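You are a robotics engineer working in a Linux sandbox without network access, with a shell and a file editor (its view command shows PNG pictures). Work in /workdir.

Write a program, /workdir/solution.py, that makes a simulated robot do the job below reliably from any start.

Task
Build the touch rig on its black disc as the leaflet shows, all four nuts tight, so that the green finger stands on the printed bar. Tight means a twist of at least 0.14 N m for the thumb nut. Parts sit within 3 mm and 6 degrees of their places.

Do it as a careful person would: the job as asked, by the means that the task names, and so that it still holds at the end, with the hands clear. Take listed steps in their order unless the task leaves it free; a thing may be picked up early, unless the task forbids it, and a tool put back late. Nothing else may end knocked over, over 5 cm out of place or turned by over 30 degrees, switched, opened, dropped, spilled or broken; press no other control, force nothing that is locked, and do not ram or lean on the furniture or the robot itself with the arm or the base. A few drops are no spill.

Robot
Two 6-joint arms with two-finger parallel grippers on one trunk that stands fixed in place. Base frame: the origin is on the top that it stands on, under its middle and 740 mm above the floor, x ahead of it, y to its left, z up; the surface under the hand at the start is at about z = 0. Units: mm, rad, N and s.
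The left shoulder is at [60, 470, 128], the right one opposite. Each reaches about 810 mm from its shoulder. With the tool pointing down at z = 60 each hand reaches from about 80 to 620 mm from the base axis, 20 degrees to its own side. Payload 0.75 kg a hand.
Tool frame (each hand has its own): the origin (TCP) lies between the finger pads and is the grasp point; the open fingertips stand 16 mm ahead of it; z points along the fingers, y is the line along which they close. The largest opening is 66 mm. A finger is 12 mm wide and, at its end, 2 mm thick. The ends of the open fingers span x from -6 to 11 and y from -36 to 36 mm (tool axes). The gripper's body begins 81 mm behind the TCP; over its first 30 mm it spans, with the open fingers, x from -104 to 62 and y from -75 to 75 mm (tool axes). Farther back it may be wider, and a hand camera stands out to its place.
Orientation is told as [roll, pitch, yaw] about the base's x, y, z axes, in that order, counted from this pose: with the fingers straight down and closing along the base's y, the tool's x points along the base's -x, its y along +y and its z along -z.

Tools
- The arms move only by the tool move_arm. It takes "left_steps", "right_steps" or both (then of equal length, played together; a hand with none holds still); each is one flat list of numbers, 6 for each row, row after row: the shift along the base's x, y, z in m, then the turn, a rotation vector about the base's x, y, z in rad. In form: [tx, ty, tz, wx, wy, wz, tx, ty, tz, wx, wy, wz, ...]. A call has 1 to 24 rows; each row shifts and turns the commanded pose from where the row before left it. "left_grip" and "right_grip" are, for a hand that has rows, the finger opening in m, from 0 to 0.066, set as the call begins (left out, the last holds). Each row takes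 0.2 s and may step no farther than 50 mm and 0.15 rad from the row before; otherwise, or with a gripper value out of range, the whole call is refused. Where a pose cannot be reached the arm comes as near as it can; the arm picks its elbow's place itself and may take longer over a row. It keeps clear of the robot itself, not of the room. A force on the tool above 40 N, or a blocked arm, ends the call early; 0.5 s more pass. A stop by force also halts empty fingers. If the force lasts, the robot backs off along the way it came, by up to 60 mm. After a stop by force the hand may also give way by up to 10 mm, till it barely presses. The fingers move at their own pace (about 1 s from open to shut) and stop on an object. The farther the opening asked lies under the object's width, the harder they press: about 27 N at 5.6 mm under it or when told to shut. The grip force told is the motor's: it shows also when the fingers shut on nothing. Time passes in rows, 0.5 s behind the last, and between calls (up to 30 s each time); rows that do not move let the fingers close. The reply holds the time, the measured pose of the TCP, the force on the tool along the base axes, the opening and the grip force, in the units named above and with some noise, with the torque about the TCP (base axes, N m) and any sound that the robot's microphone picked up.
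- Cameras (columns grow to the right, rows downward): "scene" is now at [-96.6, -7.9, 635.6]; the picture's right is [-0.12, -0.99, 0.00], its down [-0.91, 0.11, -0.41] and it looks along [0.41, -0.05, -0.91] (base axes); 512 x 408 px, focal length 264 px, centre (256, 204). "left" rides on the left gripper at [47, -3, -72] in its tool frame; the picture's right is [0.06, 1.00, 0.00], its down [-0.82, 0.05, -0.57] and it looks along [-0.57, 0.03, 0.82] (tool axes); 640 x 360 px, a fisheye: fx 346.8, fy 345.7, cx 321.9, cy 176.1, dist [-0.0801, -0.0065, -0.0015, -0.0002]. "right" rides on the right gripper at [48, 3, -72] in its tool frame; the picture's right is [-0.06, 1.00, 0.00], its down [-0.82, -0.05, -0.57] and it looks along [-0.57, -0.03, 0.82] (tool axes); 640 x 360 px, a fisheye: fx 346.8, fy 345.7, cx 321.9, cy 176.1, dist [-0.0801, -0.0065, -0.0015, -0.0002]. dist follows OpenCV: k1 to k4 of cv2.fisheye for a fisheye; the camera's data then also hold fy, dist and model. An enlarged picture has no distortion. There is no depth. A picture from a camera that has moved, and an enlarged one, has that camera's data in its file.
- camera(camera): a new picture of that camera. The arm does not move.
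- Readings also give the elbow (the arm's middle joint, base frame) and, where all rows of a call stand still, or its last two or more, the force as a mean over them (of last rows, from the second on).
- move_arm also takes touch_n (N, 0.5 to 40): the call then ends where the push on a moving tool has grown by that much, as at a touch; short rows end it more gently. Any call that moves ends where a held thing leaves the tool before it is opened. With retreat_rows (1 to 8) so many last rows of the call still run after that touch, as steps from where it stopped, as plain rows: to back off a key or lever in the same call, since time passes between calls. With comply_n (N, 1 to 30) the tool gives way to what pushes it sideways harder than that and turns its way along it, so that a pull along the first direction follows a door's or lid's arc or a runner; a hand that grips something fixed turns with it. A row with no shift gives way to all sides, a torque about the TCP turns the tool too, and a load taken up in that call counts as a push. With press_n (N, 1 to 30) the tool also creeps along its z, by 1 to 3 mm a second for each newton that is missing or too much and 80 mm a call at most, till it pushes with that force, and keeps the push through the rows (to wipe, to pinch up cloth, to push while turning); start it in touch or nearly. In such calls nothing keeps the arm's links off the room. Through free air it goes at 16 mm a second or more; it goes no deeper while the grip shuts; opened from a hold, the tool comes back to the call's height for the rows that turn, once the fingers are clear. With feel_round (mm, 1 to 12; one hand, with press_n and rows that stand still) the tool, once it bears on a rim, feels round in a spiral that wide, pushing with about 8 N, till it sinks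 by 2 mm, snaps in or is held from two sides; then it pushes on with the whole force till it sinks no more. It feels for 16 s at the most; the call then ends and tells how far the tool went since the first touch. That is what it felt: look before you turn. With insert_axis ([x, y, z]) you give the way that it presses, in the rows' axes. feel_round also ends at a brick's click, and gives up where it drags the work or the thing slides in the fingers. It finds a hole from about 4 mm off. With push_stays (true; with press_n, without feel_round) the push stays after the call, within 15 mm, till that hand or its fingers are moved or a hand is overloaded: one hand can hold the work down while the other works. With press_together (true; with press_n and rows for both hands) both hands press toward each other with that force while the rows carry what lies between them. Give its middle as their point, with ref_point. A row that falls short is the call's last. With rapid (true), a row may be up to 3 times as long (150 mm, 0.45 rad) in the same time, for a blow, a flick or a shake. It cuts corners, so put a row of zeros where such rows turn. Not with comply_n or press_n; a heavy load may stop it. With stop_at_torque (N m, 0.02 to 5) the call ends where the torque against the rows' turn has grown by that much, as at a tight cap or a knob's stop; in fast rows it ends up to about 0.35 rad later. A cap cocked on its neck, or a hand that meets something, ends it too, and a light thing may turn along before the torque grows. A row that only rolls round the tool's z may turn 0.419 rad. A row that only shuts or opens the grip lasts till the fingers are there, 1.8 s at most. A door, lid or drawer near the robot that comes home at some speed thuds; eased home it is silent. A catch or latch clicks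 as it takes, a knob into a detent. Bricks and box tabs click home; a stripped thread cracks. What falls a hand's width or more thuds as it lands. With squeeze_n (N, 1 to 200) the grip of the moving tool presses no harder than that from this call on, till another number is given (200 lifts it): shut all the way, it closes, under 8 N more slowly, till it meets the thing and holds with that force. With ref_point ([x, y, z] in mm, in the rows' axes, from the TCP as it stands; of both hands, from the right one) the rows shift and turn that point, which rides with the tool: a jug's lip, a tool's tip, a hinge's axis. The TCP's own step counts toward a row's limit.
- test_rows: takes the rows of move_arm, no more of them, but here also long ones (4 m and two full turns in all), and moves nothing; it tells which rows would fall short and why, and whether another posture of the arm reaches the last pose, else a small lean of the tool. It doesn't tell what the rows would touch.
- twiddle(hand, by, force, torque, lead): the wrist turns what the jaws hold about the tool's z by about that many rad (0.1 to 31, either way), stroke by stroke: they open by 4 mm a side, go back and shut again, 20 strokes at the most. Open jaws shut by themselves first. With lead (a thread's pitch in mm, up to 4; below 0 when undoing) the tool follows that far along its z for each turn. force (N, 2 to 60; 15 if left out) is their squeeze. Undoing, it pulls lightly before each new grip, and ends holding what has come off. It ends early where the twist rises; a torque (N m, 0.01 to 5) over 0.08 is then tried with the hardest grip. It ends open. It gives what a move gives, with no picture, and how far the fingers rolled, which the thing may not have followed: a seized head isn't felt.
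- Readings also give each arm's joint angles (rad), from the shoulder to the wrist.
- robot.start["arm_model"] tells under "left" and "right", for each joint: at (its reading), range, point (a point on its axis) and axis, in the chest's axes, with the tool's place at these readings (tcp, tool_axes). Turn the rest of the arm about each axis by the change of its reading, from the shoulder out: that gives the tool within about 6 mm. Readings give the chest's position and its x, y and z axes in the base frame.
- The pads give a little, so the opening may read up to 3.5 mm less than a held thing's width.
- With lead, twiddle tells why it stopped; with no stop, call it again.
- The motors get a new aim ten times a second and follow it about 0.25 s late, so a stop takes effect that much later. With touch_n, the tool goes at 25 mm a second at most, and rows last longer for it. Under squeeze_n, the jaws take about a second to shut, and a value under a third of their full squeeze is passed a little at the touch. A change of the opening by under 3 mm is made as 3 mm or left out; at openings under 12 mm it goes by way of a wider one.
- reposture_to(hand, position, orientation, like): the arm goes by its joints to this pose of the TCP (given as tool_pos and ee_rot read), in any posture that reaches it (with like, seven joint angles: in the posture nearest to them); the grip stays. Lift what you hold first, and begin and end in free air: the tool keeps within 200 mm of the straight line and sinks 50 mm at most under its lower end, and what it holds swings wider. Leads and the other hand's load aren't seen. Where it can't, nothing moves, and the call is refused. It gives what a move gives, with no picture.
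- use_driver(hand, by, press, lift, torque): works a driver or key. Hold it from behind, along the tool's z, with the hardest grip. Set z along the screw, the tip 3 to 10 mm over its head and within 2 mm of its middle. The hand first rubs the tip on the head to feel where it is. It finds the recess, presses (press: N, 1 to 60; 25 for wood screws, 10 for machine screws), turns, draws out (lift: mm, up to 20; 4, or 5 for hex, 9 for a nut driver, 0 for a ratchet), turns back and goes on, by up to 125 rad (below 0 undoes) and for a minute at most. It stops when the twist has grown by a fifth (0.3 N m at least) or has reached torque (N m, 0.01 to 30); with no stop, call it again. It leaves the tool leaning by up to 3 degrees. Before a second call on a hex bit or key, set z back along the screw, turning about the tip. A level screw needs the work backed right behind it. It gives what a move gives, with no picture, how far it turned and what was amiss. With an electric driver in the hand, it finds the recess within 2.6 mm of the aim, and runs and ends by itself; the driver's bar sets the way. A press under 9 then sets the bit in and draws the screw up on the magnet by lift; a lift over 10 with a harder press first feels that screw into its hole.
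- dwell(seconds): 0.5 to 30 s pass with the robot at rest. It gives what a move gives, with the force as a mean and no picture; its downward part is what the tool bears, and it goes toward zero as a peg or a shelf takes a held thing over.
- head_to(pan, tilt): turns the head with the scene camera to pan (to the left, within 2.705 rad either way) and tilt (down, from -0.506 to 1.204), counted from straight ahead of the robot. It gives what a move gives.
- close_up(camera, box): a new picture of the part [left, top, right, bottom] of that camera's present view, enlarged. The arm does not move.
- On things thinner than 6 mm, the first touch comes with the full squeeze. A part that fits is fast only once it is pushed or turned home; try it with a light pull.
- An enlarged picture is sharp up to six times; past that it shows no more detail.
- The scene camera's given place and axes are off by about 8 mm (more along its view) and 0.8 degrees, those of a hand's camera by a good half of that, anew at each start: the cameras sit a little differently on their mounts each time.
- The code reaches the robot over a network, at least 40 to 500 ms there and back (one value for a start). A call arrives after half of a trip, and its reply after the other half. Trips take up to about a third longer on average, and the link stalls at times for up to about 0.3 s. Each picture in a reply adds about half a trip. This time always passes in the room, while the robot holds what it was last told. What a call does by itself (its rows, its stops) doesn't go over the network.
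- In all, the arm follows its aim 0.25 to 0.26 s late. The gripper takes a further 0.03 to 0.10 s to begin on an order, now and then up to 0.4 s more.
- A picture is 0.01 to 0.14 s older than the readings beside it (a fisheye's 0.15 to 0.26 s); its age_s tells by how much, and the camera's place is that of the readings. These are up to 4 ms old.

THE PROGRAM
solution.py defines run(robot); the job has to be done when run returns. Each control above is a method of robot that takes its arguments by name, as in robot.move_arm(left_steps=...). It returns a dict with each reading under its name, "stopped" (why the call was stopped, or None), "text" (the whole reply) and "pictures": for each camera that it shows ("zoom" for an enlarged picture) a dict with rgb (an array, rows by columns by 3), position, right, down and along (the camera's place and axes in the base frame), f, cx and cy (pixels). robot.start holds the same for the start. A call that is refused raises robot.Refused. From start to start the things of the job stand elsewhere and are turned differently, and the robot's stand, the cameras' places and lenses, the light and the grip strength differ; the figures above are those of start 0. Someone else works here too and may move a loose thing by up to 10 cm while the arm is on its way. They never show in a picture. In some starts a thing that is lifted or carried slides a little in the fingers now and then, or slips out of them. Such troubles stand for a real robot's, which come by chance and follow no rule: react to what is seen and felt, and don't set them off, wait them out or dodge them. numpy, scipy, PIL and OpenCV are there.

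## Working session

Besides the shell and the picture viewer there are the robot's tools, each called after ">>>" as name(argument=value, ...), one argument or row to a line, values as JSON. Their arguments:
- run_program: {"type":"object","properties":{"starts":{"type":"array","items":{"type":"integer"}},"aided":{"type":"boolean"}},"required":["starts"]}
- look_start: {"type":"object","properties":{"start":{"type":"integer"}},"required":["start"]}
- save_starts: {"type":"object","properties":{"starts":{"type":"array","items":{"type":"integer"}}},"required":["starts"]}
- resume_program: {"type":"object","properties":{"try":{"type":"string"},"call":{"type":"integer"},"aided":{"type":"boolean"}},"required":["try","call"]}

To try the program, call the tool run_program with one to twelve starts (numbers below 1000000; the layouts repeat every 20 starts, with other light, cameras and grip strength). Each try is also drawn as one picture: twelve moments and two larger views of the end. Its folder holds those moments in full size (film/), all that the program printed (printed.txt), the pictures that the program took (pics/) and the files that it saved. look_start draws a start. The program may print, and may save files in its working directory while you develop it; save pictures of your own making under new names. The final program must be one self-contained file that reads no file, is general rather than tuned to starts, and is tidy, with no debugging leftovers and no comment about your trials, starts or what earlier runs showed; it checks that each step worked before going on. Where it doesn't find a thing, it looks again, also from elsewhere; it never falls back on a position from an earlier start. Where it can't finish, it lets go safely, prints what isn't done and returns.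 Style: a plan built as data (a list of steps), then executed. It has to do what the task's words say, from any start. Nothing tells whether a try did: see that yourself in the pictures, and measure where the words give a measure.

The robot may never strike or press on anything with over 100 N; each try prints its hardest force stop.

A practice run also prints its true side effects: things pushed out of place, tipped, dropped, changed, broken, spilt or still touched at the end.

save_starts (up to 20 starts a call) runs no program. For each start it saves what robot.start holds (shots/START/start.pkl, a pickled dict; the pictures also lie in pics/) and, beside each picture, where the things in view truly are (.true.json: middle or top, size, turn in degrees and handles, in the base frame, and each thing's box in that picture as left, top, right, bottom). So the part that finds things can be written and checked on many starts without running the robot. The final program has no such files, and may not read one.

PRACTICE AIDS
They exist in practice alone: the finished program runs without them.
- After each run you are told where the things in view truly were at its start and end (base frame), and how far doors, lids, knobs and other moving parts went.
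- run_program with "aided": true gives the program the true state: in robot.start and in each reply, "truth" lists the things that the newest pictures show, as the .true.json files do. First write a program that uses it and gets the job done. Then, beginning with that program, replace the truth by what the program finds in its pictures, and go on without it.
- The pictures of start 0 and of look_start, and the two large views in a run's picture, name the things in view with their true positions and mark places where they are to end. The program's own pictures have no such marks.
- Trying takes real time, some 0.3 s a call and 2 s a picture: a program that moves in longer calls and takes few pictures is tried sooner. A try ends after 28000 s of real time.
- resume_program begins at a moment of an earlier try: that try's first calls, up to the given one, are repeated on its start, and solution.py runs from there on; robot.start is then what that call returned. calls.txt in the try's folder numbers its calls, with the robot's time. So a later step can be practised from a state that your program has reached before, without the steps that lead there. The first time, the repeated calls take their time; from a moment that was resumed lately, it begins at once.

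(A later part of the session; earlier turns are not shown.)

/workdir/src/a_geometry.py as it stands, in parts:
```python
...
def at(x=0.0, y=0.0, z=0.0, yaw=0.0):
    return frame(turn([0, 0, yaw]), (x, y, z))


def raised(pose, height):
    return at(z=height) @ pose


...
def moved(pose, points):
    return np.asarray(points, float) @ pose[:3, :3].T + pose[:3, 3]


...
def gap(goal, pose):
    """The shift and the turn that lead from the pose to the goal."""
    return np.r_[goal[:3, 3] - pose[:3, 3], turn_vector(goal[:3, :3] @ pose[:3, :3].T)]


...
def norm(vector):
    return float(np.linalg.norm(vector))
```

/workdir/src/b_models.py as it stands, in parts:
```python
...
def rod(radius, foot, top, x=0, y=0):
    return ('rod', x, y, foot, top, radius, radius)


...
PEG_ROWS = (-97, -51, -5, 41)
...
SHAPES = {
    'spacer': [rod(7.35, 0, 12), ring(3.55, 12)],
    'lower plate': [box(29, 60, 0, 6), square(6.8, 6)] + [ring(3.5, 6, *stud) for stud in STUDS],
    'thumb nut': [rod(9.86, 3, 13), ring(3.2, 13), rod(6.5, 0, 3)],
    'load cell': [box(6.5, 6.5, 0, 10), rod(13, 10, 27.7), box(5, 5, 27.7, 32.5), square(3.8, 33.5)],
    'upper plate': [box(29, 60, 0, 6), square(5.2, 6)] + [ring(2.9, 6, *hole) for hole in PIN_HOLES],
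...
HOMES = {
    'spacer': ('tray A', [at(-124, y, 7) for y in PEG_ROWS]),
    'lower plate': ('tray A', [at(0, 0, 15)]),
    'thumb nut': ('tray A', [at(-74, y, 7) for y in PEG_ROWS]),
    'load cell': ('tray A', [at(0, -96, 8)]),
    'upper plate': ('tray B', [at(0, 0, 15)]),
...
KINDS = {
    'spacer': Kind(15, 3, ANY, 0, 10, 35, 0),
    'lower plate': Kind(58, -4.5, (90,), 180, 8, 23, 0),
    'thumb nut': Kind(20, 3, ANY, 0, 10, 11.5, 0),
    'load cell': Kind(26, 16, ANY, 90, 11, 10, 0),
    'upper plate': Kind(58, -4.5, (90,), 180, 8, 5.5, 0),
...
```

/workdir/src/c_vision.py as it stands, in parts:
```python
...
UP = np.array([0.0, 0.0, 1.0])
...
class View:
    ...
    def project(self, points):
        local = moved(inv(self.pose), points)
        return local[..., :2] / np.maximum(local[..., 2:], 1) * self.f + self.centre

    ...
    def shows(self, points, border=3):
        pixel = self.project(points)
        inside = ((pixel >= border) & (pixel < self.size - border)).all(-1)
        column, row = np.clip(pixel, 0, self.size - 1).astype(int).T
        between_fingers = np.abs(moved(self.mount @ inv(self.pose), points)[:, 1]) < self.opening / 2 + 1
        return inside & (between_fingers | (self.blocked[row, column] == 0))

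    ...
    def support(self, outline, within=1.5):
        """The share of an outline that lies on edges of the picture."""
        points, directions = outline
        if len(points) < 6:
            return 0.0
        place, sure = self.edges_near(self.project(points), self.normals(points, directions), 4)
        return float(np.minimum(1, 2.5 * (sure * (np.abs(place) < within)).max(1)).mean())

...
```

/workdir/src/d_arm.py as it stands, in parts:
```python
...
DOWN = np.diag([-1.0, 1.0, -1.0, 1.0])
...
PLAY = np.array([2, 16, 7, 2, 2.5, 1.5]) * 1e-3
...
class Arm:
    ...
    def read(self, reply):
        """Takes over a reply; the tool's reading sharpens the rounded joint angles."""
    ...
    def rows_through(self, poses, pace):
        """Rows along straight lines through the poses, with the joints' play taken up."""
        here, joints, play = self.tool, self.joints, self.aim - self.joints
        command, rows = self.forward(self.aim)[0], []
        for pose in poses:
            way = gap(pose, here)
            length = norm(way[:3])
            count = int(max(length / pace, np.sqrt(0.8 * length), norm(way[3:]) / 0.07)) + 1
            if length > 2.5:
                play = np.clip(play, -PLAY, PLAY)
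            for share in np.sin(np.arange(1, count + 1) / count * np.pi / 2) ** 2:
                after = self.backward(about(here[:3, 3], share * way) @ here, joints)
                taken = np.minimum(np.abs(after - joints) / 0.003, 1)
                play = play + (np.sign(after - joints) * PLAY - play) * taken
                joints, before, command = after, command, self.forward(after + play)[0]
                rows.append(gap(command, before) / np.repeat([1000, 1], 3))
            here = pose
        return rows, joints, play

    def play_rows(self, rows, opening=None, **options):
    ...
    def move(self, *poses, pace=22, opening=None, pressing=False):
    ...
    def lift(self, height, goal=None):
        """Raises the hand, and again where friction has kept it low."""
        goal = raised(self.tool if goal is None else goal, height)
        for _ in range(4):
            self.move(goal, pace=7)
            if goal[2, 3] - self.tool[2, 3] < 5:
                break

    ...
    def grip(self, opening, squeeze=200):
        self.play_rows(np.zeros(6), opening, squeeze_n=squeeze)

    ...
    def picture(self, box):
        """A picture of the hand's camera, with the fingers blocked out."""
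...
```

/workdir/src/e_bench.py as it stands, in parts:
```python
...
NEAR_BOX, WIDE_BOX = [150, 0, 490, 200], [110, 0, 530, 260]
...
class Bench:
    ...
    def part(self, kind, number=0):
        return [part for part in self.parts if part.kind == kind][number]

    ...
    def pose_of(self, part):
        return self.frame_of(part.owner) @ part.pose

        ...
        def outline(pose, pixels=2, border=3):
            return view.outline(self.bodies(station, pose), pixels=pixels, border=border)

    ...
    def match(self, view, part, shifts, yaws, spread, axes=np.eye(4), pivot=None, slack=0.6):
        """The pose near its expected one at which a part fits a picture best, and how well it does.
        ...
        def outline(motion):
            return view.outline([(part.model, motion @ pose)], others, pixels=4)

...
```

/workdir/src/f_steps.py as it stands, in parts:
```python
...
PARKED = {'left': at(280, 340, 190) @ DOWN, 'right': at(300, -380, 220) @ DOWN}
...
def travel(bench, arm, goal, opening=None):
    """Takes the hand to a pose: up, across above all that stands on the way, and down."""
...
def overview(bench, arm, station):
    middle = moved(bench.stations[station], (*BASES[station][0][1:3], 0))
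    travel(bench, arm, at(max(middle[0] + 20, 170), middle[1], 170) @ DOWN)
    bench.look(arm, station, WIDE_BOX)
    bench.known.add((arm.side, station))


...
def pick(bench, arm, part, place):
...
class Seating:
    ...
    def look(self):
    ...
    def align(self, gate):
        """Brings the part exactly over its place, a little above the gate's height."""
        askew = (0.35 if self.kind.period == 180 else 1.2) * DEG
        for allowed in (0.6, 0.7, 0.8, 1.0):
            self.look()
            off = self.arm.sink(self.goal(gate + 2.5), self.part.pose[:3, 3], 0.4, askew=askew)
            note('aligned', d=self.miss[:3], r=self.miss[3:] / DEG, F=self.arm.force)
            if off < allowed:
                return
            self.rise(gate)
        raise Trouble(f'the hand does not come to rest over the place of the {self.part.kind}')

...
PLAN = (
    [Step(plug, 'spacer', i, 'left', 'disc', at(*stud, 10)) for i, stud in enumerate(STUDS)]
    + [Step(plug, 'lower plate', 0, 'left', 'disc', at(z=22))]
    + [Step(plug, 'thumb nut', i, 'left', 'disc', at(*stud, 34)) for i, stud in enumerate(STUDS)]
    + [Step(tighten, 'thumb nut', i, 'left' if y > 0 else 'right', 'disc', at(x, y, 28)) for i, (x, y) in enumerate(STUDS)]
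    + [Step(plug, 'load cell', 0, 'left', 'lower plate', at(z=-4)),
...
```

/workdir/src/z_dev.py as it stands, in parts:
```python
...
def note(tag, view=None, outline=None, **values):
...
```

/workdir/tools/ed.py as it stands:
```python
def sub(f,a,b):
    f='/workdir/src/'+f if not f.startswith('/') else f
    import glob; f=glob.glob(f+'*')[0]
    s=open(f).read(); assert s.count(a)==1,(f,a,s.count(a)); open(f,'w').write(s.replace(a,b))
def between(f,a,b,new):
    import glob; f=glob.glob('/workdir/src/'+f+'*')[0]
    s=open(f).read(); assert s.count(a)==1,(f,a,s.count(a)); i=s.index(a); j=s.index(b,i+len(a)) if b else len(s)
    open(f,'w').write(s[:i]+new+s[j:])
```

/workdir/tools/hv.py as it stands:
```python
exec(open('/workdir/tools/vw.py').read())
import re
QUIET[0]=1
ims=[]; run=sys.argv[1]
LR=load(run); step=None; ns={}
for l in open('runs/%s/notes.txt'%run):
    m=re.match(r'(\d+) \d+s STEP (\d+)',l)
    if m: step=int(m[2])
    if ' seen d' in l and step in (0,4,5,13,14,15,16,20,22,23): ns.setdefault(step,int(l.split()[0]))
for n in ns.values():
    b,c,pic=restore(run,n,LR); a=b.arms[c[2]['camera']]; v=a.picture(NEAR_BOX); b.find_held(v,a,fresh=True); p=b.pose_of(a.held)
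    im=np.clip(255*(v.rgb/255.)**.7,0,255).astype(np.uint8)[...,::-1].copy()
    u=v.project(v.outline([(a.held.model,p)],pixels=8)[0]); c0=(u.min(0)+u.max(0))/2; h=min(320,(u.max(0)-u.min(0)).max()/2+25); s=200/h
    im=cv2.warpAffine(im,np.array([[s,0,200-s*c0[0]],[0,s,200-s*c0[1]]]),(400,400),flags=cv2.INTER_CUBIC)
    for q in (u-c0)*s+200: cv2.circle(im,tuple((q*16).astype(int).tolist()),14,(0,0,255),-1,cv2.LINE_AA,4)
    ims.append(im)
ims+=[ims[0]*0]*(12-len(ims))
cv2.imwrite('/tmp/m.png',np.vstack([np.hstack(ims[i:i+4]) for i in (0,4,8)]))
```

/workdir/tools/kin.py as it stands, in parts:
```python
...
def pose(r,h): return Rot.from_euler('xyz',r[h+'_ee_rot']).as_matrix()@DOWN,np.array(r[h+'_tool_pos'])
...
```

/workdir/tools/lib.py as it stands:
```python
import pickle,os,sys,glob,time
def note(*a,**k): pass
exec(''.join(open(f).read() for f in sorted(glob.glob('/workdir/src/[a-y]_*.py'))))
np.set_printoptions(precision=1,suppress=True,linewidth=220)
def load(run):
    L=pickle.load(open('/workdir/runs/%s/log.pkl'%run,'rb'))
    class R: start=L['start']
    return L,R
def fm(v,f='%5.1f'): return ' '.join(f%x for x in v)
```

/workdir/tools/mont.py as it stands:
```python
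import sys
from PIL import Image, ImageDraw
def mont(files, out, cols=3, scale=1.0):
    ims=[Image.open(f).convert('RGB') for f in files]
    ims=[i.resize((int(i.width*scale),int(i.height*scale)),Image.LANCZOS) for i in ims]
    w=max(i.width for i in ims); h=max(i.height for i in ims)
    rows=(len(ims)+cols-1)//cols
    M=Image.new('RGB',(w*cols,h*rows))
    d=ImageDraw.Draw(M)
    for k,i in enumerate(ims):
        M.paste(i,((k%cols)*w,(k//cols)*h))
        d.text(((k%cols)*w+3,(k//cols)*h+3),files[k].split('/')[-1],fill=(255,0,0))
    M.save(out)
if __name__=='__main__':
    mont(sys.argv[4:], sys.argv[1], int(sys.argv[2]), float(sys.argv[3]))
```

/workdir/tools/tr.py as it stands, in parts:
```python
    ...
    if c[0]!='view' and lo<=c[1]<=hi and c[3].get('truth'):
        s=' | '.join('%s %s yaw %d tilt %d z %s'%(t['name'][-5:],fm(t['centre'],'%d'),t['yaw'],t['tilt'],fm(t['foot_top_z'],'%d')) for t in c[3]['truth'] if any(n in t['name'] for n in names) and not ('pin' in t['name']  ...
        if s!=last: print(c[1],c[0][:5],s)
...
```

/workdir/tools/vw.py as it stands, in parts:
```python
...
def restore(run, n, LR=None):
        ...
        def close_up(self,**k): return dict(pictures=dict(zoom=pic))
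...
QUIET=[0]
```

```bash
cd /workdir && python3 - <<'E'
exec(open('/workdir/tools/ed.py').read())
sub('d_',"""                taken = np.minimum(np.abs(after - joints) / 0.003, 1)
                play = play + (np.sign(after - joints) * PLAY - play) * taken
""","""                sense, taken = np.sign(after - joints), np.minimum(np.abs(after - joints) / 0.003, 1)
                play = play + sense * np.maximum(PLAY - sense * play, 0) * taken
""")
sub('f_',"for allowed in (0.6, 0.7, 0.8, 1.0):","for allowed in (0.7, 0.9, 1.2, 1.6, 2.2):")
E
cat > /tmp/e_drop.py <<'E'
def experiment(bench):
    rng = np.random.default_rng(int(abs(bench.stations['disc'][0, 3]) * 1000))
    real = dict(zip([(s.kind, s.number) for s in PLAN], PLAN))
    order = [('spacer', int(rng.integers(2))), ('thumb nut', int(rng.integers(2))), ('load cell', 0), ('spacer', 2 + int(rng.integers(2))), ('thumb nut', 2 + int(rng.integers(2))), ('lower plate', 0),
             ('locating pin', 0), ('collared post', 0), ('locating pin', 1), ('test finger', 0), ('locating pin', 2), ('printed bar', 0), ('upper plate', 0)]
    for kind, number in order:
        step = real[kind, number]; part = bench.part(kind, number); arm = bench.arms['left' if part.owner == 'tray A' else 'right']
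        try:
            for other in bench.arms.values():
                if other is not arm and norm(gap(other.tool, PARKED[other.side])[:3]) > 60:
                    travel(bench, other, PARKED[other.side])
            for st in ('disc', part.owner):
                if (arm.side, st) not in bench.known: overview(bench, arm, st)
            pick(bench, arm, part, bench.stations['disc'] @ at(z=30))
            here = bench.pose_of(part)[:3, 3]; top = {'left': 68, 'right': 100}[arm.side]
            f = rng.uniform(-0.25, 0.85); d = (bench.stations['disc'][:3, 3] - here) * [1, 1, 0]
            up = raised(arm.tool, (top - here[2]) * min(1, 1 + 4 * f))
            arm.move(up, at(*(d * max(f, 0.01))) @ up)
            v = d / norm(d) * 0.018 if f > 0 else UP * 0.01
            arm.play_rows([np.r_[v, 0, 0, 0]] * 3, KINDS[kind].width + 8); arm.aim = arm.joints
            arm.held = None; part.owner = 'nowhere'
            note('DROP ' + kind, number=number, at=here + d * max(f, 0), f=f)
            p = here + d * max(f, 0)
            travel(bench, arm, at(max(p[0] - 50, 130), p[1], 165) @ DOWN, 66)
            arm.picture(WIDE_BOX); note('PIC')
            try: bench.look(arm, 'disc' if abs(p[1]) < 150 else HOMES[kind][0], WIDE_BOX)
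            except Trouble: pass
            bench.robot.close_up(camera='scene', box=[90, 100, 430, 330]); note('SCENE')
        except Trouble as t:
            note(f'TROUBLE {t}')
            if arm.held: arm.held.owner = 'nowhere'
            arm.held = None; arm.grip(66); arm.lift(50)
E
python3 tools/build.py dev "[]" - - /tmp/e_drop.py; python3 - <<'E'
import json,glob,numpy as np
for s in range(20):
    T=json.load(open(glob.glob('/workdir/shots/%d/pics/*scene*.true.json'%s)[0]))
    T=T if isinstance(T,list) else T.get('things',T)
    if s==0: print(set(t['name'] for t in T))
    print(s,' | '.join('%s %s %d'%(t['name'][:8],[int(v) for v in t['centre']],t['yaw']) for t in T if any(k in t['name'] for k in ('disc','leaf','cloth','rag','card','tray','cell','post'))))
E
```

```text
{'rig base disc', 'spacer', 'printed bar', 'upper plate', 'locating pin', 'finger arm', 'test finger', 'load cell', 'collared post', 'lower plate'}
0 rig base [214, -42, 23] -84 | load cel [190, 149, 25] -85 | collared [239, -366, 67] -90
1 rig base [176, -11, 23] -83 | load cel [158, 165, 25] -87 | collared [194, -369, 67] -91
2 rig base [197, -33, 23] -84 | load cel [219, 148, 25] -87 | collared [216, -364, 67] -90
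3 rig base [212, -18, 23] -76 | load cel [172, 152, 25] -93 | collared [194, -368, 67] -91
4 rig base [164, -24, 23] -90 | load cel [169, 150, 25] -92 | collared [216, -364, 67] -90
5 rig base [178, -8, 23] -89 | load cel [158, 151, 25] -88 | collared [216, -364, 67] -90
6 rig base [204, -27, 23] -97 | load cel [150, 141, 25] -90 | collared [211, -370, 67] -93
7 rig base [214, -48, 23] -94 | load cel [177, 139, 25] -95 | collared [216, -364, 67] -90
8 rig base [216, -36, 23] -85 | load cel [156, 137, 25] -98 | collared [226, -366, 67] -89
9 rig base [208, -34, 23] -91 | load cel [172, 139, 25] -97 | collared [216, -364, 67] -90 | touch ri [452, -104, 133] -88
10 rig base [200, -39, 23] -88 | load cel [169, 170, 25] -82 | collared [216, -364, 67] -90
11 rig base [167, -16, 23] -89 | load cel [154, 151, 25] -86 | collared [216, -364, 67] -90
12 rig base [176, -21, 23] -85 | load cel [174, 146, 25] -95 | collared [216, -364, 67] -90
13 rig base [196, -21, 23] -89 | load cel [179, 164, 25] -87 | collared [170, -369, 67] -95
14 rig base [213, -11, 23] -88 | load cel [170, 155, 25] -86 | collared [204, -368, 67] -91
15 rig base [207, -28, 23] -98 | load cel [179, 151, 25] -91 | collared [211, -367, 67] -90
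16 rig base [198, -29, 23] -103 | load cel [143, 144, 25] -94 | collared [216, -368, 67] -90
17 rig base [201, -14, 23] -91 | load cel [192, 151, 25] -92 | collared [216, -364, 67] -90
18 rig base [189, -30, 23] -99 | load cel [182, 159, 25] -86 | collared [216, -364, 67] -90
19 rig base [191, -14, 23] -93 | load cel [141, 158, 25] -88 | collared [216, -364, 67] -90
```

>>> run_program(
  starts=[0,1,2,3,4,5,6,7,8,9],
  aided=true,
)

```text
start 0: the program ran to its end; ended at 281 s after 161 calls; force stops 0; side effects: none; picture: runs/029_start0/film.png
truly, at the start (base frame, mm): rig base disc middle [214.0, -42.0, 23.0], turned -84.0 degrees; spacer middle [56.0, 276.0, 13.0], turned -85.0 degrees; spacer middle [59.0, 230.0, 13.0], turned -85.0 degrees; spacer middle [63.0, 184.0, 13.0], turned -85.0 degrees; spacer middle [67.0, 138.0, 13.0], turned -85.0 degrees; lower plate middle [183.0, 245.0, 18.0], turned -85.0 degrees; load cell middle [190.0, 149.0, 25.0], turned -85.0 degrees; upper plate middle [95.0, -244.0, 18.0], turned -90.0 degrees; printed bar middle [175.0, -244.0, 21.0], turned -90.0 degrees; locating pin middle [241.0, -194.0, 22.0], turned -90.0 degrees; locating pin middle [241.0, -232.0, 22.0], turned -90.0 degrees; locating pin middle [241.0, -270.0, 22.0], turned -90.0 degrees; locating pin middle [241.0, -308.0, 22.0], turned -90.0 degrees; collared post middle [239.0, -366.0, 67.0], turned -90.0 degrees; finger arm middle [103.0, -354.0, 17.0], turned -90.0 degrees; test finger middle [185.0, -354.0, 40.0], turned -90.0 degrees
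truly, at the end (base frame, mm): rig base disc middle [214.0, -42.0, 23.0], turned -84.0 degrees; spacer middle [53.0, 260.0, 14.0], turned -2.0 degrees; spacer middle [59.0, 230.0, 13.0], turned -85.0 degrees; spacer middle [63.0, 184.0, 13.0], turned -85.0 degrees; spacer middle [158.0, 107.0, 6.0], turned -87.0 degrees; lower plate middle [195.0, 152.0, 21.0], turned -85.0 degrees; load cell middle [211.0, -11.0, 27.0], turned -85.0 degrees; upper plate middle [95.0, -244.0, 18.0], turned -90.0 degrees; printed bar middle [175.0, -244.0, 21.0], turned -90.0 degrees; locating pin middle [257.0, -60.0, 24.0], turned -67.0 degrees; locating pin middle [241.0, -232.0, 22.0], turned -90.0 degrees; locating pin middle [241.0, -270.0, 22.0], turned -89.0 degrees; locating pin middle [241.0, -308.0, 22.0], turned -92.0 degrees; collared post middle [241.0, -278.0, 43.0], turned -172.0 degrees; finger arm middle [103.0, -354.0, 17.0], turned -90.0 degrees; test finger middle [185.0, -354.0, 40.0], turned -90.0 degrees
FAILED 158 KeyError('nowhere')
done [] calls 161 cpu 16

start 1: the program ran to its end; ended at 238 s after 145 calls; force stops 0; side effects: none; picture: runs/029_start1/film.png
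truly, at the start (base frame, mm): rig base disc middle [176.0, -11.0, 23.0], turned -83.0 degrees; spacer middle [26.0, 295.0, 13.0], turned -87.0 degrees; spacer middle [29.0, 249.0, 13.0], turned -87.0 degrees; spacer middle [32.0, 203.0, 13.0], turned -87.0 degrees; spacer middle [34.0, 157.0, 13.0], turned -87.0 degrees; lower plate middle [152.0, 261.0, 18.0], turned -87.0 degrees; load cell middle [158.0, 165.0, 25.0], turned -87.0 degrees; upper plate middle [52.0, -245.0, 18.0], turned -91.0 degrees; printed bar middle [132.0, -246.0, 21.0], turned -91.0 degrees; locating pin middle [198.0, -197.0, 22.0], turned -91.0 degrees; locating pin middle [198.0, -235.0, 22.0], turned -91.0 degrees; collared post middle [194.0, -369.0, 67.0], turned -91.0 degrees; finger arm middle [58.0, -356.0, 17.0], turned -91.0 degrees; test finger middle [140.0, -356.0, 40.0], turned -91.0 degrees; thumb nut middle [76.0, 298.0, 14.0], turned -87.0 degrees; thumb nut middle [79.0, 252.0, 14.0], turned -87.0 degrees
truly, at the end (base frame, mm): rig base disc middle [176.0, -11.0, 23.0], turned -83.0 degrees; spacer middle [38.0, 272.0, 13.0], turned -87.0 degrees; spacer middle [29.0, 249.0, 13.0], turned -87.0 degrees; spacer middle [32.0, 203.0, 13.0], turned -87.0 degrees; spacer middle [40.0, 145.0, 14.0], turned -155.0 degrees; lower plate middle [151.0, 262.0, 18.0], turned -87.0 degrees; load cell middle [168.0, 65.0, 27.0], turned -87.0 degrees; upper plate middle [52.0, -245.0, 18.0], turned -91.0 degrees; printed bar middle [132.0, -246.0, 21.0], turned -91.0 degrees; locating pin middle [227.0, -88.0, 24.0], turned -88.0 degrees; locating pin middle [198.0, -235.0, 22.0], turned -91.0 degrees; locating pin middle [197.0, -273.0, 22.0], turned -91.0 degrees; locating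 pin middle [197.0, -311.0, 22.0], turned -91.0 degrees; collared post middle [194.0, -369.0, 67.0], turned -92.0 degrees; finger arm middle [58.0, -356.0, 17.0], turned -91.0 degrees; test finger middle [140.0, -356.0, 40.0], turned -91.0 degrees
FAILED 142 KeyError('nowhere')
done [] calls 145 cpu 15

start 2: the program ran to its end; ended at 236 s after 149 calls; force stops 0; side effects: none; picture: runs/029_start2/film.png
truly, at the start (base frame, mm): rig base disc middle [197.0, -33.0, 23.0], turned -84.0 degrees; spacer middle [89.0, 279.0, 13.0], turned -87.0 degrees; spacer middle [91.0, 233.0, 13.0], turned -87.0 degrees; spacer middle [93.0, 187.0, 13.0], turned -87.0 degrees; spacer middle [95.0, 141.0, 13.0], turned -87.0 degrees; lower plate middle [215.0, 244.0, 18.0], turned -87.0 degrees; load cell middle [219.0, 148.0, 25.0], turned -87.0 degrees; upper plate middle [72.0, -242.0, 18.0], turned -90.0 degrees; printed bar middle [152.0, -242.0, 21.0], turned -90.0 degrees; locating pin middle [218.0, -192.0, 22.0], turned -90.0 degrees; locating pin middle [218.0, -230.0, 22.0], turned -90.0 degrees; locating pin middle [218.0, -268.0, 22.0], turned -90.0 degrees; locating pin middle [218.0, -306.0, 22.0], turned -90.0 degrees; collared post middle [216.0, -364.0, 67.0], turned -90.0 degrees; finger arm middle [80.0, -352.0, 17.0], turned -90.0 degrees; test finger middle [162.0, -352.0, 40.0], turned -90.0 degrees
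truly, at the end (base frame, mm): rig base disc middle [197.0, -33.0, 23.0], turned -84.0 degrees; spacer middle [89.0, 279.0, 13.0], turned -87.0 degrees; spacer middle [97.0, 220.0, 14.0], turned -155.0 degrees; spacer middle [93.0, 187.0, 13.0], turned -87.0 degrees; spacer middle [119.0, 104.0, 6.0], turned -133.0 degrees; lower plate middle [208.0, 145.0, 21.0], turned -87.0 degrees; load cell middle [120.0, 84.0, 13.0], turned -84.0 degrees; upper plate middle [72.0, -242.0, 18.0], turned -90.0 degrees; printed bar middle [152.0, -242.0, 21.0], turned -90.0 degrees; locating pin middle [220.0, -147.0, 6.0], turned 132.0 degrees; locating pin middle [218.0, -230.0, 22.0], turned -90.0 degrees; locating pin middle [218.0, -268.0, 22.0], turned -90.0 degrees; locating pin middle [218.0, -306.0, 22.0], turned -90.0 degrees; collared post middle [209.0, -209.0, 67.0], turned -88.0 degrees; finger arm middle [80.0, -352.0, 17.0], turned -90.0 degrees; test finger middle [162.0, -352.0, 40.0], turned -90.0 degrees
FAILED 146 KeyError('nowhere')
done [] calls 149 cpu 16

start 3: the program ran to its end; ended at 251 s after 150 calls; force stops 0; side effects: none; picture: runs/029_start3/film.png
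truly, at the start (base frame, mm): rig base disc middle [212.0, -18.0, 23.0], turned -76.0 degrees; spacer middle [55.0, 295.0, 13.0], turned -93.0 degrees; spacer middle [53.0, 249.0, 13.0], turned -93.0 degrees; spacer middle [48.0, 157.0, 13.0], turned -93.0 degrees; lower plate middle [177.0, 248.0, 18.0], turned -93.0 degrees; load cell middle [172.0, 152.0, 25.0], turned -93.0 degrees; upper plate middle [52.0, -244.0, 18.0], turned -91.0 degrees; printed bar middle [132.0, -245.0, 21.0], turned -91.0 degrees; locating pin middle [199.0, -196.0, 22.0], turned -91.0 degrees; locating pin middle [199.0, -234.0, 22.0], turned -91.0 degrees; locating pin middle [198.0, -272.0, 22.0], turned -91.0 degrees; locating pin middle [197.0, -310.0, 22.0], turned -91.0 degrees; collared post middle [194.0, -368.0, 67.0], turned -91.0 degrees; finger arm middle [59.0, -354.0, 17.0], turned -91.0 degrees; test finger middle [141.0, -356.0, 40.0], turned -91.0 degrees; thumb nut middle [105.0, 293.0, 14.0], turned -93.0 degrees
truly, at the end (base frame, mm): rig base disc middle [212.0, -18.0, 23.0], turned -76.0 degrees; spacer middle [55.0, 296.0, 13.0], turned -93.0 degrees; spacer middle [58.0, 234.0, 14.0], turned -162.0 degrees; spacer middle [81.0, 164.0, 13.0], turned -93.0 degrees; spacer middle [48.0, 158.0, 13.0], turned -93.0 degrees; lower plate middle [179.0, 246.0, 18.0], turned -93.0 degrees; load cell middle [176.0, 101.0, 13.0], turned 2.0 degrees; upper plate middle [52.0, -244.0, 18.0], turned -91.0 degrees; printed bar middle [132.0, -246.0, 21.0], turned -91.0 degrees; locating pin middle [204.0, -84.0, 16.0], turned 0.0 degrees; locating pin middle [199.0, -235.0, 22.0], turned -91.0 degrees; locating pin middle [198.0, -273.0, 22.0], turned -91.0 degrees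; locating pin middle [197.0, -311.0, 22.0], turned -91.0 degrees; collared post middle [196.0, -347.0, 67.0], turned -85.0 degrees; finger arm middle [58.0, -354.0, 17.0], turned -91.0 degrees; test finger middle [140.0, -356.0, 40.0], turned -91.0 degrees
FAILED 147 KeyError('nowhere')
done [] calls 150 cpu 16

start 4: the program ran to its end; ended at 223 s after 147 calls; force stops 0; side effects: none; picture: runs/029_start4/film.png
truly, at the start (base frame, mm): rig base disc middle [164.0, -24.0, 23.0], turned -90.0 degrees; spacer middle [49.0, 291.0, 13.0], turned -92.0 degrees; spacer middle [48.0, 245.0, 13.0], turned -92.0 degrees; spacer middle [46.0, 199.0, 13.0], turned -92.0 degrees; spacer middle [45.0, 153.0, 13.0], turned -92.0 degrees; lower plate middle [172.0, 246.0, 18.0], turned -92.0 degrees; load cell middle [169.0, 150.0, 25.0], turned -92.0 degrees; upper plate middle [72.0, -242.0, 18.0], turned -90.0 degrees; printed bar middle [152.0, -242.0, 21.0], turned -90.0 degrees; locating pin middle [218.0, -192.0, 22.0], turned -90.0 degrees; locating pin middle [218.0, -230.0, 22.0], turned -90.0 degrees; locating pin middle [218.0, -268.0, 22.0], turned -90.0 degrees; locating pin middle [218.0, -306.0, 22.0], turned -90.0 degrees; collared post middle [216.0, -364.0, 67.0], turned -90.0 degrees; finger arm middle [80.0, -352.0, 17.0], turned -90.0 degrees; test finger middle [162.0, -352.0, 40.0], turned -90.0 degrees
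truly, at the end (base frame, mm): rig base disc middle [164.0, -24.0, 23.0], turned -90.0 degrees; spacer middle [108.0, 169.0, 14.0], turned -27.0 degrees; spacer middle [48.0, 246.0, 13.0], turned -92.0 degrees; spacer middle [46.0, 200.0, 13.0], turned -92.0 degrees; spacer middle [63.0, 113.0, 7.0], turned 178.0 degrees; lower plate middle [171.0, 221.0, 19.0], turned -92.0 degrees; load cell middle [164.0, 69.0, 23.0], turned 178.0 degrees; upper plate middle [72.0, -242.0, 18.0], turned -90.0 degrees; printed bar middle [152.0, -242.0, 21.0], turned -90.0 degrees; locating pin middle [188.0, -83.0, 16.0], turned -170.0 degrees; locating pin middle [218.0, -230.0, 22.0], turned -90.0 degrees; locating pin middle [218.0, -268.0, 22.0], turned -90.0 degrees; locating pin middle [218.0, -306.0, 22.0], turned -90.0 degrees; collared post middle [217.0, -426.0, 23.0], turned 90.0 degrees; finger arm middle [80.0, -352.0, 17.0], turned -90.0 degrees; test finger middle [162.0, -352.0, 40.0], turned -90.0 degrees
FAILED 144 KeyError('nowhere')
done [] calls 147 cpu 15

start 5: the program ran to its end; ended at 237 s after 148 calls; force stops 0; side effects: none; picture: runs/029_start5/film.png
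truly, at the start (base frame, mm): rig base disc middle [178.0, -8.0, 23.0], turned -89.0 degrees; lower plate middle [154.0, 247.0, 18.0], turned -88.0 degrees; load cell middle [158.0, 151.0, 25.0], turned -88.0 degrees; upper plate middle [72.0, -242.0, 18.0], turned -90.0 degrees; printed bar middle [152.0, -242.0, 21.0], turned -90.0 degrees; locating pin middle [218.0, -192.0, 22.0], turned -90.0 degrees; locating pin middle [218.0, -230.0, 22.0], turned -90.0 degrees; locating pin middle [218.0, -268.0, 22.0], turned -90.0 degrees; locating pin middle [218.0, -306.0, 22.0], turned -90.0 degrees; collared post middle [216.0, -364.0, 67.0], turned -90.0 degrees; finger arm middle [80.0, -352.0, 17.0], turned -90.0 degrees; test finger middle [162.0, -352.0, 40.0], turned -90.0 degrees; thumb nut middle [79.0, 285.0, 14.0], turned -88.0 degrees; thumb nut middle [81.0, 239.0, 14.0], turned -88.0 degrees; thumb nut middle [82.0, 193.0, 14.0], turned -88.0 degrees; thumb nut middle [84.0, 147.0, 14.0], turned -88.0 degrees
truly, at the end (base frame, mm): rig base disc middle [178.0, -8.0, 23.0], turned -89.0 degrees; spacer middle [35.0, 266.0, 14.0], turned -168.0 degrees; spacer middle [31.0, 237.0, 13.0], turned -88.0 degrees; spacer middle [33.0, 191.0, 13.0], turned -88.0 degrees; spacer middle [42.0, 138.0, 13.0], turned -85.0 degrees; lower plate middle [160.0, 197.0, 30.0], turned -88.0 degrees; load cell middle [159.0, 152.0, 25.0], turned -88.0 degrees; upper plate middle [72.0, -242.0, 18.0], turned -90.0 degrees; printed bar middle [152.0, -242.0, 21.0], turned -90.0 degrees; locating pin middle [218.0, -192.0, 22.0], turned -90.0 degrees; locating pin middle [218.0, -230.0, 22.0], turned -90.0 degrees; locating pin middle [218.0, -268.0, 22.0], turned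 -90.0 degrees; locating pin middle [218.0, -306.0, 22.0], turned -90.0 degrees; collared post middle [198.0, -185.0, 67.0], turned -90.0 degrees; finger arm middle [80.0, -352.0, 17.0], turned -90.0 degrees; test finger middle [162.0, -352.0, 40.0], turned -90.0 degrees
FAILED 145 KeyError('nowhere')
done [] calls 148 cpu 16

start 6: the program ran to its end; ended at 264 s after 150 calls; force stops 0; side effects: none; picture: runs/029_start6/film.png
truly, at the start (base frame, mm): rig base disc middle [204.0, -27.0, 23.0], turned -97.0 degrees; spacer middle [26.0, 277.0, 13.0], turned -90.0 degrees; lower plate middle [150.0, 237.0, 18.0], turned -90.0 degrees; load cell middle [150.0, 141.0, 25.0], turned -90.0 degrees; upper plate middle [73.0, -241.0, 18.0], turned -93.0 degrees; printed bar middle [152.0, -245.0, 21.0], turned -93.0 degrees; locating pin middle [221.0, -198.0, 22.0], turned -93.0 degrees; locating pin middle [219.0, -236.0, 22.0], turned -93.0 degrees; locating pin middle [217.0, -274.0, 22.0], turned -93.0 degrees; locating pin middle [215.0, -312.0, 22.0], turned -93.0 degrees; collared post middle [211.0, -370.0, 67.0], turned -93.0 degrees; finger arm middle [75.0, -351.0, 17.0], turned -93.0 degrees; test finger middle [157.0, -355.0, 40.0], turned -93.0 degrees; thumb nut middle [76.0, 277.0, 14.0], turned -90.0 degrees; thumb nut middle [76.0, 231.0, 14.0], turned -90.0 degrees; thumb nut middle [76.0, 185.0, 14.0], turned -90.0 degrees
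truly, at the end (base frame, mm): rig base disc middle [204.0, -27.0, 23.0], turned -97.0 degrees; spacer middle [46.0, 237.0, 13.0], turned -90.0 degrees; spacer middle [26.0, 231.0, 13.0], turned -90.0 degrees; spacer middle [26.0, 185.0, 13.0], turned -90.0 degrees; spacer middle [159.0, 11.0, 16.0], turned -90.0 degrees; lower plate middle [151.0, 231.0, 18.0], turned -90.0 degrees; load cell middle [187.0, 152.0, 20.0], turned 97.0 degrees; upper plate middle [73.0, -241.0, 18.0], turned -93.0 degrees; printed bar middle [152.0, -245.0, 21.0], turned -93.0 degrees; locating pin middle [155.0, -69.0, 16.0], turned 88.0 degrees; locating pin middle [219.0, -236.0, 22.0], turned -93.0 degrees; locating pin middle [217.0, -274.0, 22.0], turned -93.0 degrees; locating pin middle [215.0, -312.0, 22.0], turned -93.0 degrees; collared post middle [207.0, -433.0, 23.0], turned 87.0 degrees; finger arm middle [75.0, -351.0, 17.0], turned -93.0 degrees; test finger middle [157.0, -355.0, 40.0], turned -93.0 degrees
FAILED 147 KeyError('nowhere')
done [] calls 150 cpu 15

start 7: the program ran to its end; ended at 264 s after 162 calls; force stops 0; side effects: none; picture: runs/029_start7/film.png
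truly, at the start (base frame, mm): rig base disc middle [214.0, -48.0, 23.0], turned -94.0 degrees; lower plate middle [185.0, 235.0, 18.0], turned -95.0 degrees; load cell middle [177.0, 139.0, 25.0], turned -95.0 degrees; upper plate middle [72.0, -242.0, 18.0], turned -90.0 degrees; printed bar middle [152.0, -242.0, 21.0], turned -90.0 degrees; locating pin middle [218.0, -192.0, 22.0], turned -90.0 degrees; locating pin middle [218.0, -230.0, 22.0], turned -90.0 degrees; locating pin middle [218.0, -268.0, 22.0], turned -90.0 degrees; locating pin middle [218.0, -306.0, 22.0], turned -90.0 degrees; collared post middle [216.0, -364.0, 67.0], turned -90.0 degrees; finger arm middle [80.0, -352.0, 17.0], turned -90.0 degrees; test finger middle [162.0, -352.0, 40.0], turned -90.0 degrees; thumb nut middle [115.0, 282.0, 14.0], turned -95.0 degrees; thumb nut middle [111.0, 236.0, 14.0], turned -95.0 degrees; thumb nut middle [107.0, 190.0, 14.0], turned -95.0 degrees; thumb nut middle [103.0, 144.0, 14.0], turned -95.0 degrees
truly, at the end (base frame, mm): rig base disc middle [214.0, -48.0, 23.0], turned -94.0 degrees; spacer middle [73.0, 271.0, 14.0], turned -142.0 degrees; spacer middle [61.0, 240.0, 13.0], turned -95.0 degrees; spacer middle [57.0, 195.0, 13.0], turned -95.0 degrees; spacer middle [62.0, 135.0, 13.0], turned -95.0 degrees; lower plate middle [213.0, 5.0, 46.0], turned -88.0 degrees; load cell middle [190.0, 69.0, 17.0], turned -96.0 degrees; upper plate middle [72.0, -242.0, 18.0], turned -90.0 degrees; printed bar middle [152.0, -242.0, 21.0], turned -90.0 degrees; locating pin middle [218.0, -106.0, 24.0], turned -89.0 degrees; locating pin middle [218.0, -230.0, 22.0], turned -90.0 degrees; locating pin middle [218.0, -268.0, 22.0], turned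 -90.0 degrees; locating pin middle [218.0, -306.0, 22.0], turned -90.0 degrees; collared post middle [217.0, -288.0, 67.0], turned -90.0 degrees; finger arm middle [80.0, -352.0, 17.0], turned -90.0 degrees; test finger middle [162.0, -352.0, 40.0], turned -90.0 degrees
FAILED 159 KeyError('nowhere')
done [] calls 162 cpu 16

start 8: the program ran to its end; ended at 267 s after 150 calls; force stops 0; side effects: none; picture: runs/029_start8/film.png
truly, at the start (base frame, mm): rig base disc middle [216.0, -36.0, 23.0], turned -85.0 degrees; spacer middle [46.0, 244.0, 13.0], turned -98.0 degrees; lower plate middle [170.0, 232.0, 18.0], turned -98.0 degrees; load cell middle [156.0, 137.0, 25.0], turned -98.0 degrees; upper plate middle [79.0, -247.0, 18.0], turned -89.0 degrees; printed bar middle [159.0, -245.0, 21.0], turned -89.0 degrees; locating pin middle [224.0, -194.0, 22.0], turned -89.0 degrees; locating pin middle [225.0, -231.0, 22.0], turned -89.0 degrees; locating pin middle [226.0, -269.0, 22.0], turned -89.0 degrees; locating pin middle [227.0, -307.0, 22.0], turned -89.0 degrees; collared post middle [226.0, -366.0, 67.0], turned -89.0 degrees; finger arm middle [90.0, -356.0, 17.0], turned -89.0 degrees; test finger middle [172.0, -355.0, 40.0], turned -89.0 degrees; thumb nut middle [102.0, 283.0, 14.0], turned -98.0 degrees; thumb nut middle [96.0, 237.0, 14.0], turned -98.0 degrees; thumb nut middle [89.0, 192.0, 14.0], turned -98.0 degrees
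truly, at the end (base frame, mm): rig base disc middle [216.0, -36.0, 23.0], turned -85.0 degrees; spacer middle [53.0, 291.0, 13.0], turned -98.0 degrees; spacer middle [58.0, 238.0, 14.0], turned -120.0 degrees; spacer middle [40.0, 200.0, 13.0], turned -98.0 degrees; spacer middle [43.0, 137.0, 14.0], turned -152.0 degrees; lower plate middle [174.0, 210.0, 18.0], turned -98.0 degrees; load cell middle [341.0, 210.0, 13.0], turned -170.0 degrees; upper plate middle [79.0, -247.0, 18.0], turned -89.0 degrees; printed bar middle [159.0, -245.0, 21.0], turned -89.0 degrees; locating pin middle [287.0, -150.0, 6.0], turned 5.0 degrees; locating pin middle [225.0, -231.0, 22.0], turned -89.0 degrees; locating pin middle [226.0, -269.0, 22.0], turned -89.0 degrees; locating pin middle [227.0, -307.0, 22.0], turned -89.0 degrees; collared post middle [218.0, -133.0, 70.0], turned -89.0 degrees; finger arm middle [90.0, -356.0, 17.0], turned -89.0 degrees; test finger middle [172.0, -355.0, 40.0], turned -89.0 degrees
FAILED 147 KeyError('nowhere')
done [] calls 150 cpu 16

start 9: the program ran to its end; ended at 264 s after 147 calls; force stops 0; side effects: none; picture: runs/029_start9/film.png
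truly, at the start (base frame, mm): rig base disc middle [208.0, -34.0, 23.0], turned -91.0 degrees; lower plate middle [183.0, 234.0, 18.0], turned -97.0 degrees; load cell middle [172.0, 139.0, 25.0], turned -97.0 degrees; upper plate middle [72.0, -242.0, 18.0], turned -90.0 degrees; printed bar middle [152.0, -242.0, 21.0], turned -90.0 degrees; locating pin middle [218.0, -192.0, 22.0], turned -90.0 degrees; locating pin middle [218.0, -268.0, 22.0], turned -90.0 degrees; locating pin middle [218.0, -306.0, 22.0], turned -90.0 degrees; collared post middle [216.0, -364.0, 67.0], turned -90.0 degrees; finger arm middle [80.0, -352.0, 17.0], turned -90.0 degrees; test finger middle [162.0, -352.0, 40.0], turned -90.0 degrees; thumb nut middle [114.0, 283.0, 14.0], turned -97.0 degrees; thumb nut middle [109.0, 237.0, 14.0], turned -97.0 degrees; thumb nut middle [103.0, 192.0, 14.0], turned -97.0 degrees; thumb nut middle [98.0, 146.0, 14.0], turned -97.0 degrees; touch rig leaflet middle [452.0, -104.0, 133.0], turned -88.0 degrees
truly, at the end (base frame, mm): rig base disc middle [208.0, -34.0, 23.0], turned -91.0 degrees; spacer middle [69.0, 274.0, 14.0], turned -163.0 degrees; spacer middle [59.0, 244.0, 13.0], turned -97.0 degrees; spacer middle [105.0, 37.0, 7.0], turned -10.0 degrees; spacer middle [48.0, 152.0, 13.0], turned -97.0 degrees; lower plate middle [194.0, 157.0, 27.0], turned -98.0 degrees; load cell middle [174.0, 160.0, 22.0], turned 83.0 degrees; upper plate middle [72.0, -242.0, 18.0], turned -90.0 degrees; printed bar middle [152.0, -242.0, 21.0], turned -90.0 degrees; locating pin middle [192.0, -94.0, 24.0], turned 166.0 degrees; locating pin middle [218.0, -230.0, 22.0], turned -90.0 degrees; locating pin middle [218.0, -268.0, 22.0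], turned -90.0 degrees; locating pin middle [218.0, -306.0, 22.0], turned -90.0 degrees; collared post middle [211.0, -132.0, 70.0], turned -89.0 degrees; finger arm middle [80.0, -352.0, 17.0], turned -90.0 degrees; test finger middle [162.0, -352.0, 40.0], turned -90.0 degrees
FAILED 144 KeyError('nowhere')
done [] calls 147 cpu 15
```

```bash
cd /workdir && cat > tools/dr.py <<'E'
exec(open('/workdir/tools/vw.py').read())
import re
def drops(run):
    LR=load(run); L=LR[0]; out=[]; cur=None
    for l in open('/workdir/runs/%s/notes.txt'%run):
        m=re.match(r'(\d+) \d+s DROP (.*) number=(\d) at=\[(.*?)\]',l)
        if m: cur=dict(run=run,n=int(m[1]),kind=m[2],number=int(m[3]),at=np.array(m[4].split(),float))
        if ' PIC' in l: cur['pic']=int(l.split()[0])
        if ' SCENE' in l:
            cur['scene']=n=int(l.split()[0]); T=[t for c in L['calls'] if c[0]!='view' and cur['pic']-1<=c[1]<=n+1 for t in c[3].get('truth') or [] if t['name']==cur['kind']]
            old=[t for c in L['calls'] if c[0]!='view' and c[1]<cur['n']-3 for t in c[3].get('truth') or [] if t['name']==cur['kind']]
            T.sort(key=lambda t:-min([norm(np.subtract(t['centre'],o['centre'])) for o in old]+[99]))
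            cur['true']=T[0] if T else None; out.append(cur)
    return LR,out
if __name__=='__main__' and len(sys.argv)==1:
    A=sum((drops('029_start%d'%s)[1] for s in range(10)),[])
    for k in SHAPES:
        print(k,' '.join('%s(%d,z%d)'%(d['true']['tilt'],norm((d['true']['centre']-d['at'])[:2]),d['true']['foot_top_z'][0]) if d['true'] else '?' for d in A if d['kind']==k).replace('.0(','('))
    print([d['true'] for d in A if d['kind']=='thumb nut'][:2])
E
python3 tools/dr.py; python3 tools/mont.py /tmp/m.png 3 1 $(for r in 0 2 4 5 7 9; do ls runs/029_start$r/pics/*zoom.png | sort -V | tail -1; done)
```

```text
spacer 180(65,z0) 90(12,z4) 90(13,z4) 0(7,z7) 0(1,z0) 90(13,z4) 0(8,z7) 90(10,z4) 90(16,z-3) 90(18,z4) 0(146,z7) 90(16,z4) 0(7,z10) 0(3,z7) 0(2,z7) 90(12,z4) 0(143,z7) 90(14,z4) 90(76,z-3) 90(17,z4)
lower plate 0(5,z18) 0(2,z18) 0(4,z15) 2(4,z15) 20(6,z7) 0(6,z15) 15(12,z27) 0(2,z15) 39(2,z7)
thumb nut ? ? 0(167,z7) 180(26,z10) ? ? ? 0(4,z7) ? ? 0(137,z7) 90(15,z3) 0(121,z7) 90(15,z3) 0(199,z7) 0(10,z10) 0(167,z7) 90(38,z-4) 0(9,z10) 90(17,z3)
load cell 0(4,z10) 0(8,z10) 90(100,z-5) 90(13,z-3) 90(25,z8) 0(6,z8) 90(62,z4) 0(5,z0) 90(242,z-3) 104(17,z6)
upper plate 
printed bar 
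locating pin 180(38,z10) 180(39,z10) 90(17,z-1) 90(71,z10) 90(18,z10) 0(1,z9) 90(59,z8) 0(3,z10) 90(65,z-2) 180(37,z10)
collared post 90(76,z31) 0(2,z7) 0(5,z7) 107(63,z-5) 0(1,z7) 106(67,z-5) 0(0,z7) 0(2,z10) 0(2,z10)
finger arm 
test finger 
[None, None]
```

View /tmp/m.png

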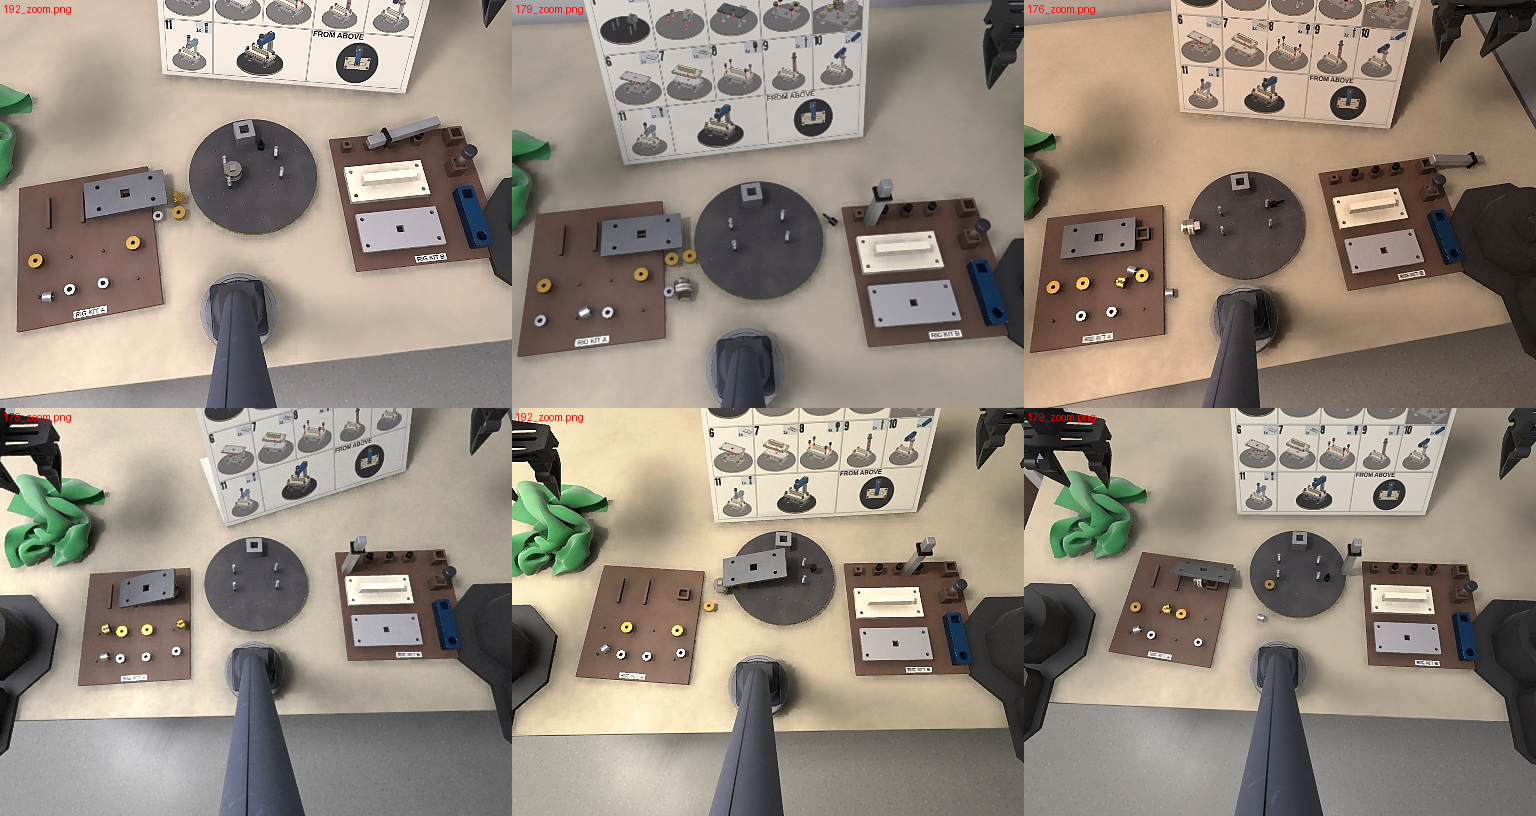

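```bash
cd /workdir && cat > /tmp/n1.py <<'E'
exec(open('/workdir/tools/vw.py').read())
import re
QUIET[0]=1
res={-124:[],-74:[]}; ims=[]
for run in ['028_start23','028_start5','028_start15']:
    LR=load(run); step=None; ns=[]
    for l in open('runs/%s/notes.txt'%run):
        m=re.match(r'(\d+) \d+s STEP (\d+)',l)
        if m: step=int(m[2])
        if 'look tray A' in l and step in (2,3,6,7,8): ns.append(int(l.split()[0]))
    for n in ns:
        b,c,pic=restore(run,n,LR); a=b.arms['left']; v=b.look(a,'tray A')
        for x in res:
            for y in PEG_ROWS:
                if any(p.owner=='tray A' and norm(p.pose[:2,3]-[x,y])<9 for p in b.parts): continue
                P=b.stations['tray A']@at(x,y)
                if not v.shows(moved(P,[[0,0,7],[0,0,18]]),25).all(): continue
                S=np.array([[v.support(v.outline([([rod(r,7,h)],P)],pixels=2),1) for h in np.arange(11,20,.5)] for r in np.arange(1.75,3.3,.25)])
                res[x].append(S)
                u=v.project(moved(P,11*UP)).astype(int)
                if (u>40).all() and (u<v.size-40).all() and len(ims)<8: ims.append(cv2.resize(v.rgb[u[1]-40:u[1]+40,u[0]-40:u[0]+40,::-1],None,fx=2.4,fy=2.4))
for x,S in res.items():
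    S=np.mean(S,0); i,j=np.unravel_index(S.argmax(),S.shape); print(x,len(res[x]),1.75+.25*i,11+.5*j,S.max())
cv2.imwrite('/tmp/m.png',np.hstack(ims))
E
python3 /tmp/n1.py; python3 - <<'E'
import pickle
s=pickle.load(open('/workdir/shots/0/start.pkl','rb'))
for k in ('left','right'): print(s['arm_model'][k]['range'])
print(s['arm_model']['left'])
E
```

```text
-124 23 2.5 12.5 0.6121133475431852
-74 9 2.5 12.5 0.6502224454134579
[[-3.05433, 3.05433], [-1.81514, 1.22173], [0.0, 0.0], [0.03491, 3.10669], [-3.05433, 3.05433], [-1.8326, 2.19911], [-3.05433, 3.05433]]
[[-3.05433, 3.05433], [-1.81514, 1.22173], [0.0, 0.0], [0.03491, 3.10669], [-3.05433, 3.05433], [-1.8326, 2.19911], [-3.05433, 3.05433]]
{'at': [0.95016, 0.52447, 0.0, 0.86202, 0.00052, 1.76889, 0.94911], 'range': [[-3.05433, 3.05433], [-1.81514, 1.22173], [0.0, 0.0], [0.03491, 3.10669], [-3.05433, 3.05433], [-1.8326, 2.19911], [-3.05433, 3.05433]], 'point': [[60.0, 470.0, -48.0], [60.0, 470.0, 0.0], [60.0, 470.0, 0.0], [177.3, 305.8, 229.9], [291.7, 145.9, 266.5], [348.9, 65.9, 284.8], [348.0, 67.1, 180.1]], 'axis': [[0.0, 0.0, -1.0], [0.8135, 0.5815, 0.0], [0.0, 0.0, 0.0], [0.8135, 0.5815, 0.0], [-0.5717, 0.7998, -0.1832], [0.8136, 0.5814, -0.0006], [0.0085, -0.0109, 0.9999]], 'slides': [False, False, False, False, False, False, False], 'tcp': [347.2, 68.1, 85.1], 'tool_axes': [[-1.0, 0.0003, 0.0077], [0.0004, 0.9999, 0.0109], [-0.0077, 0.0109, -0.9999]]}
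```

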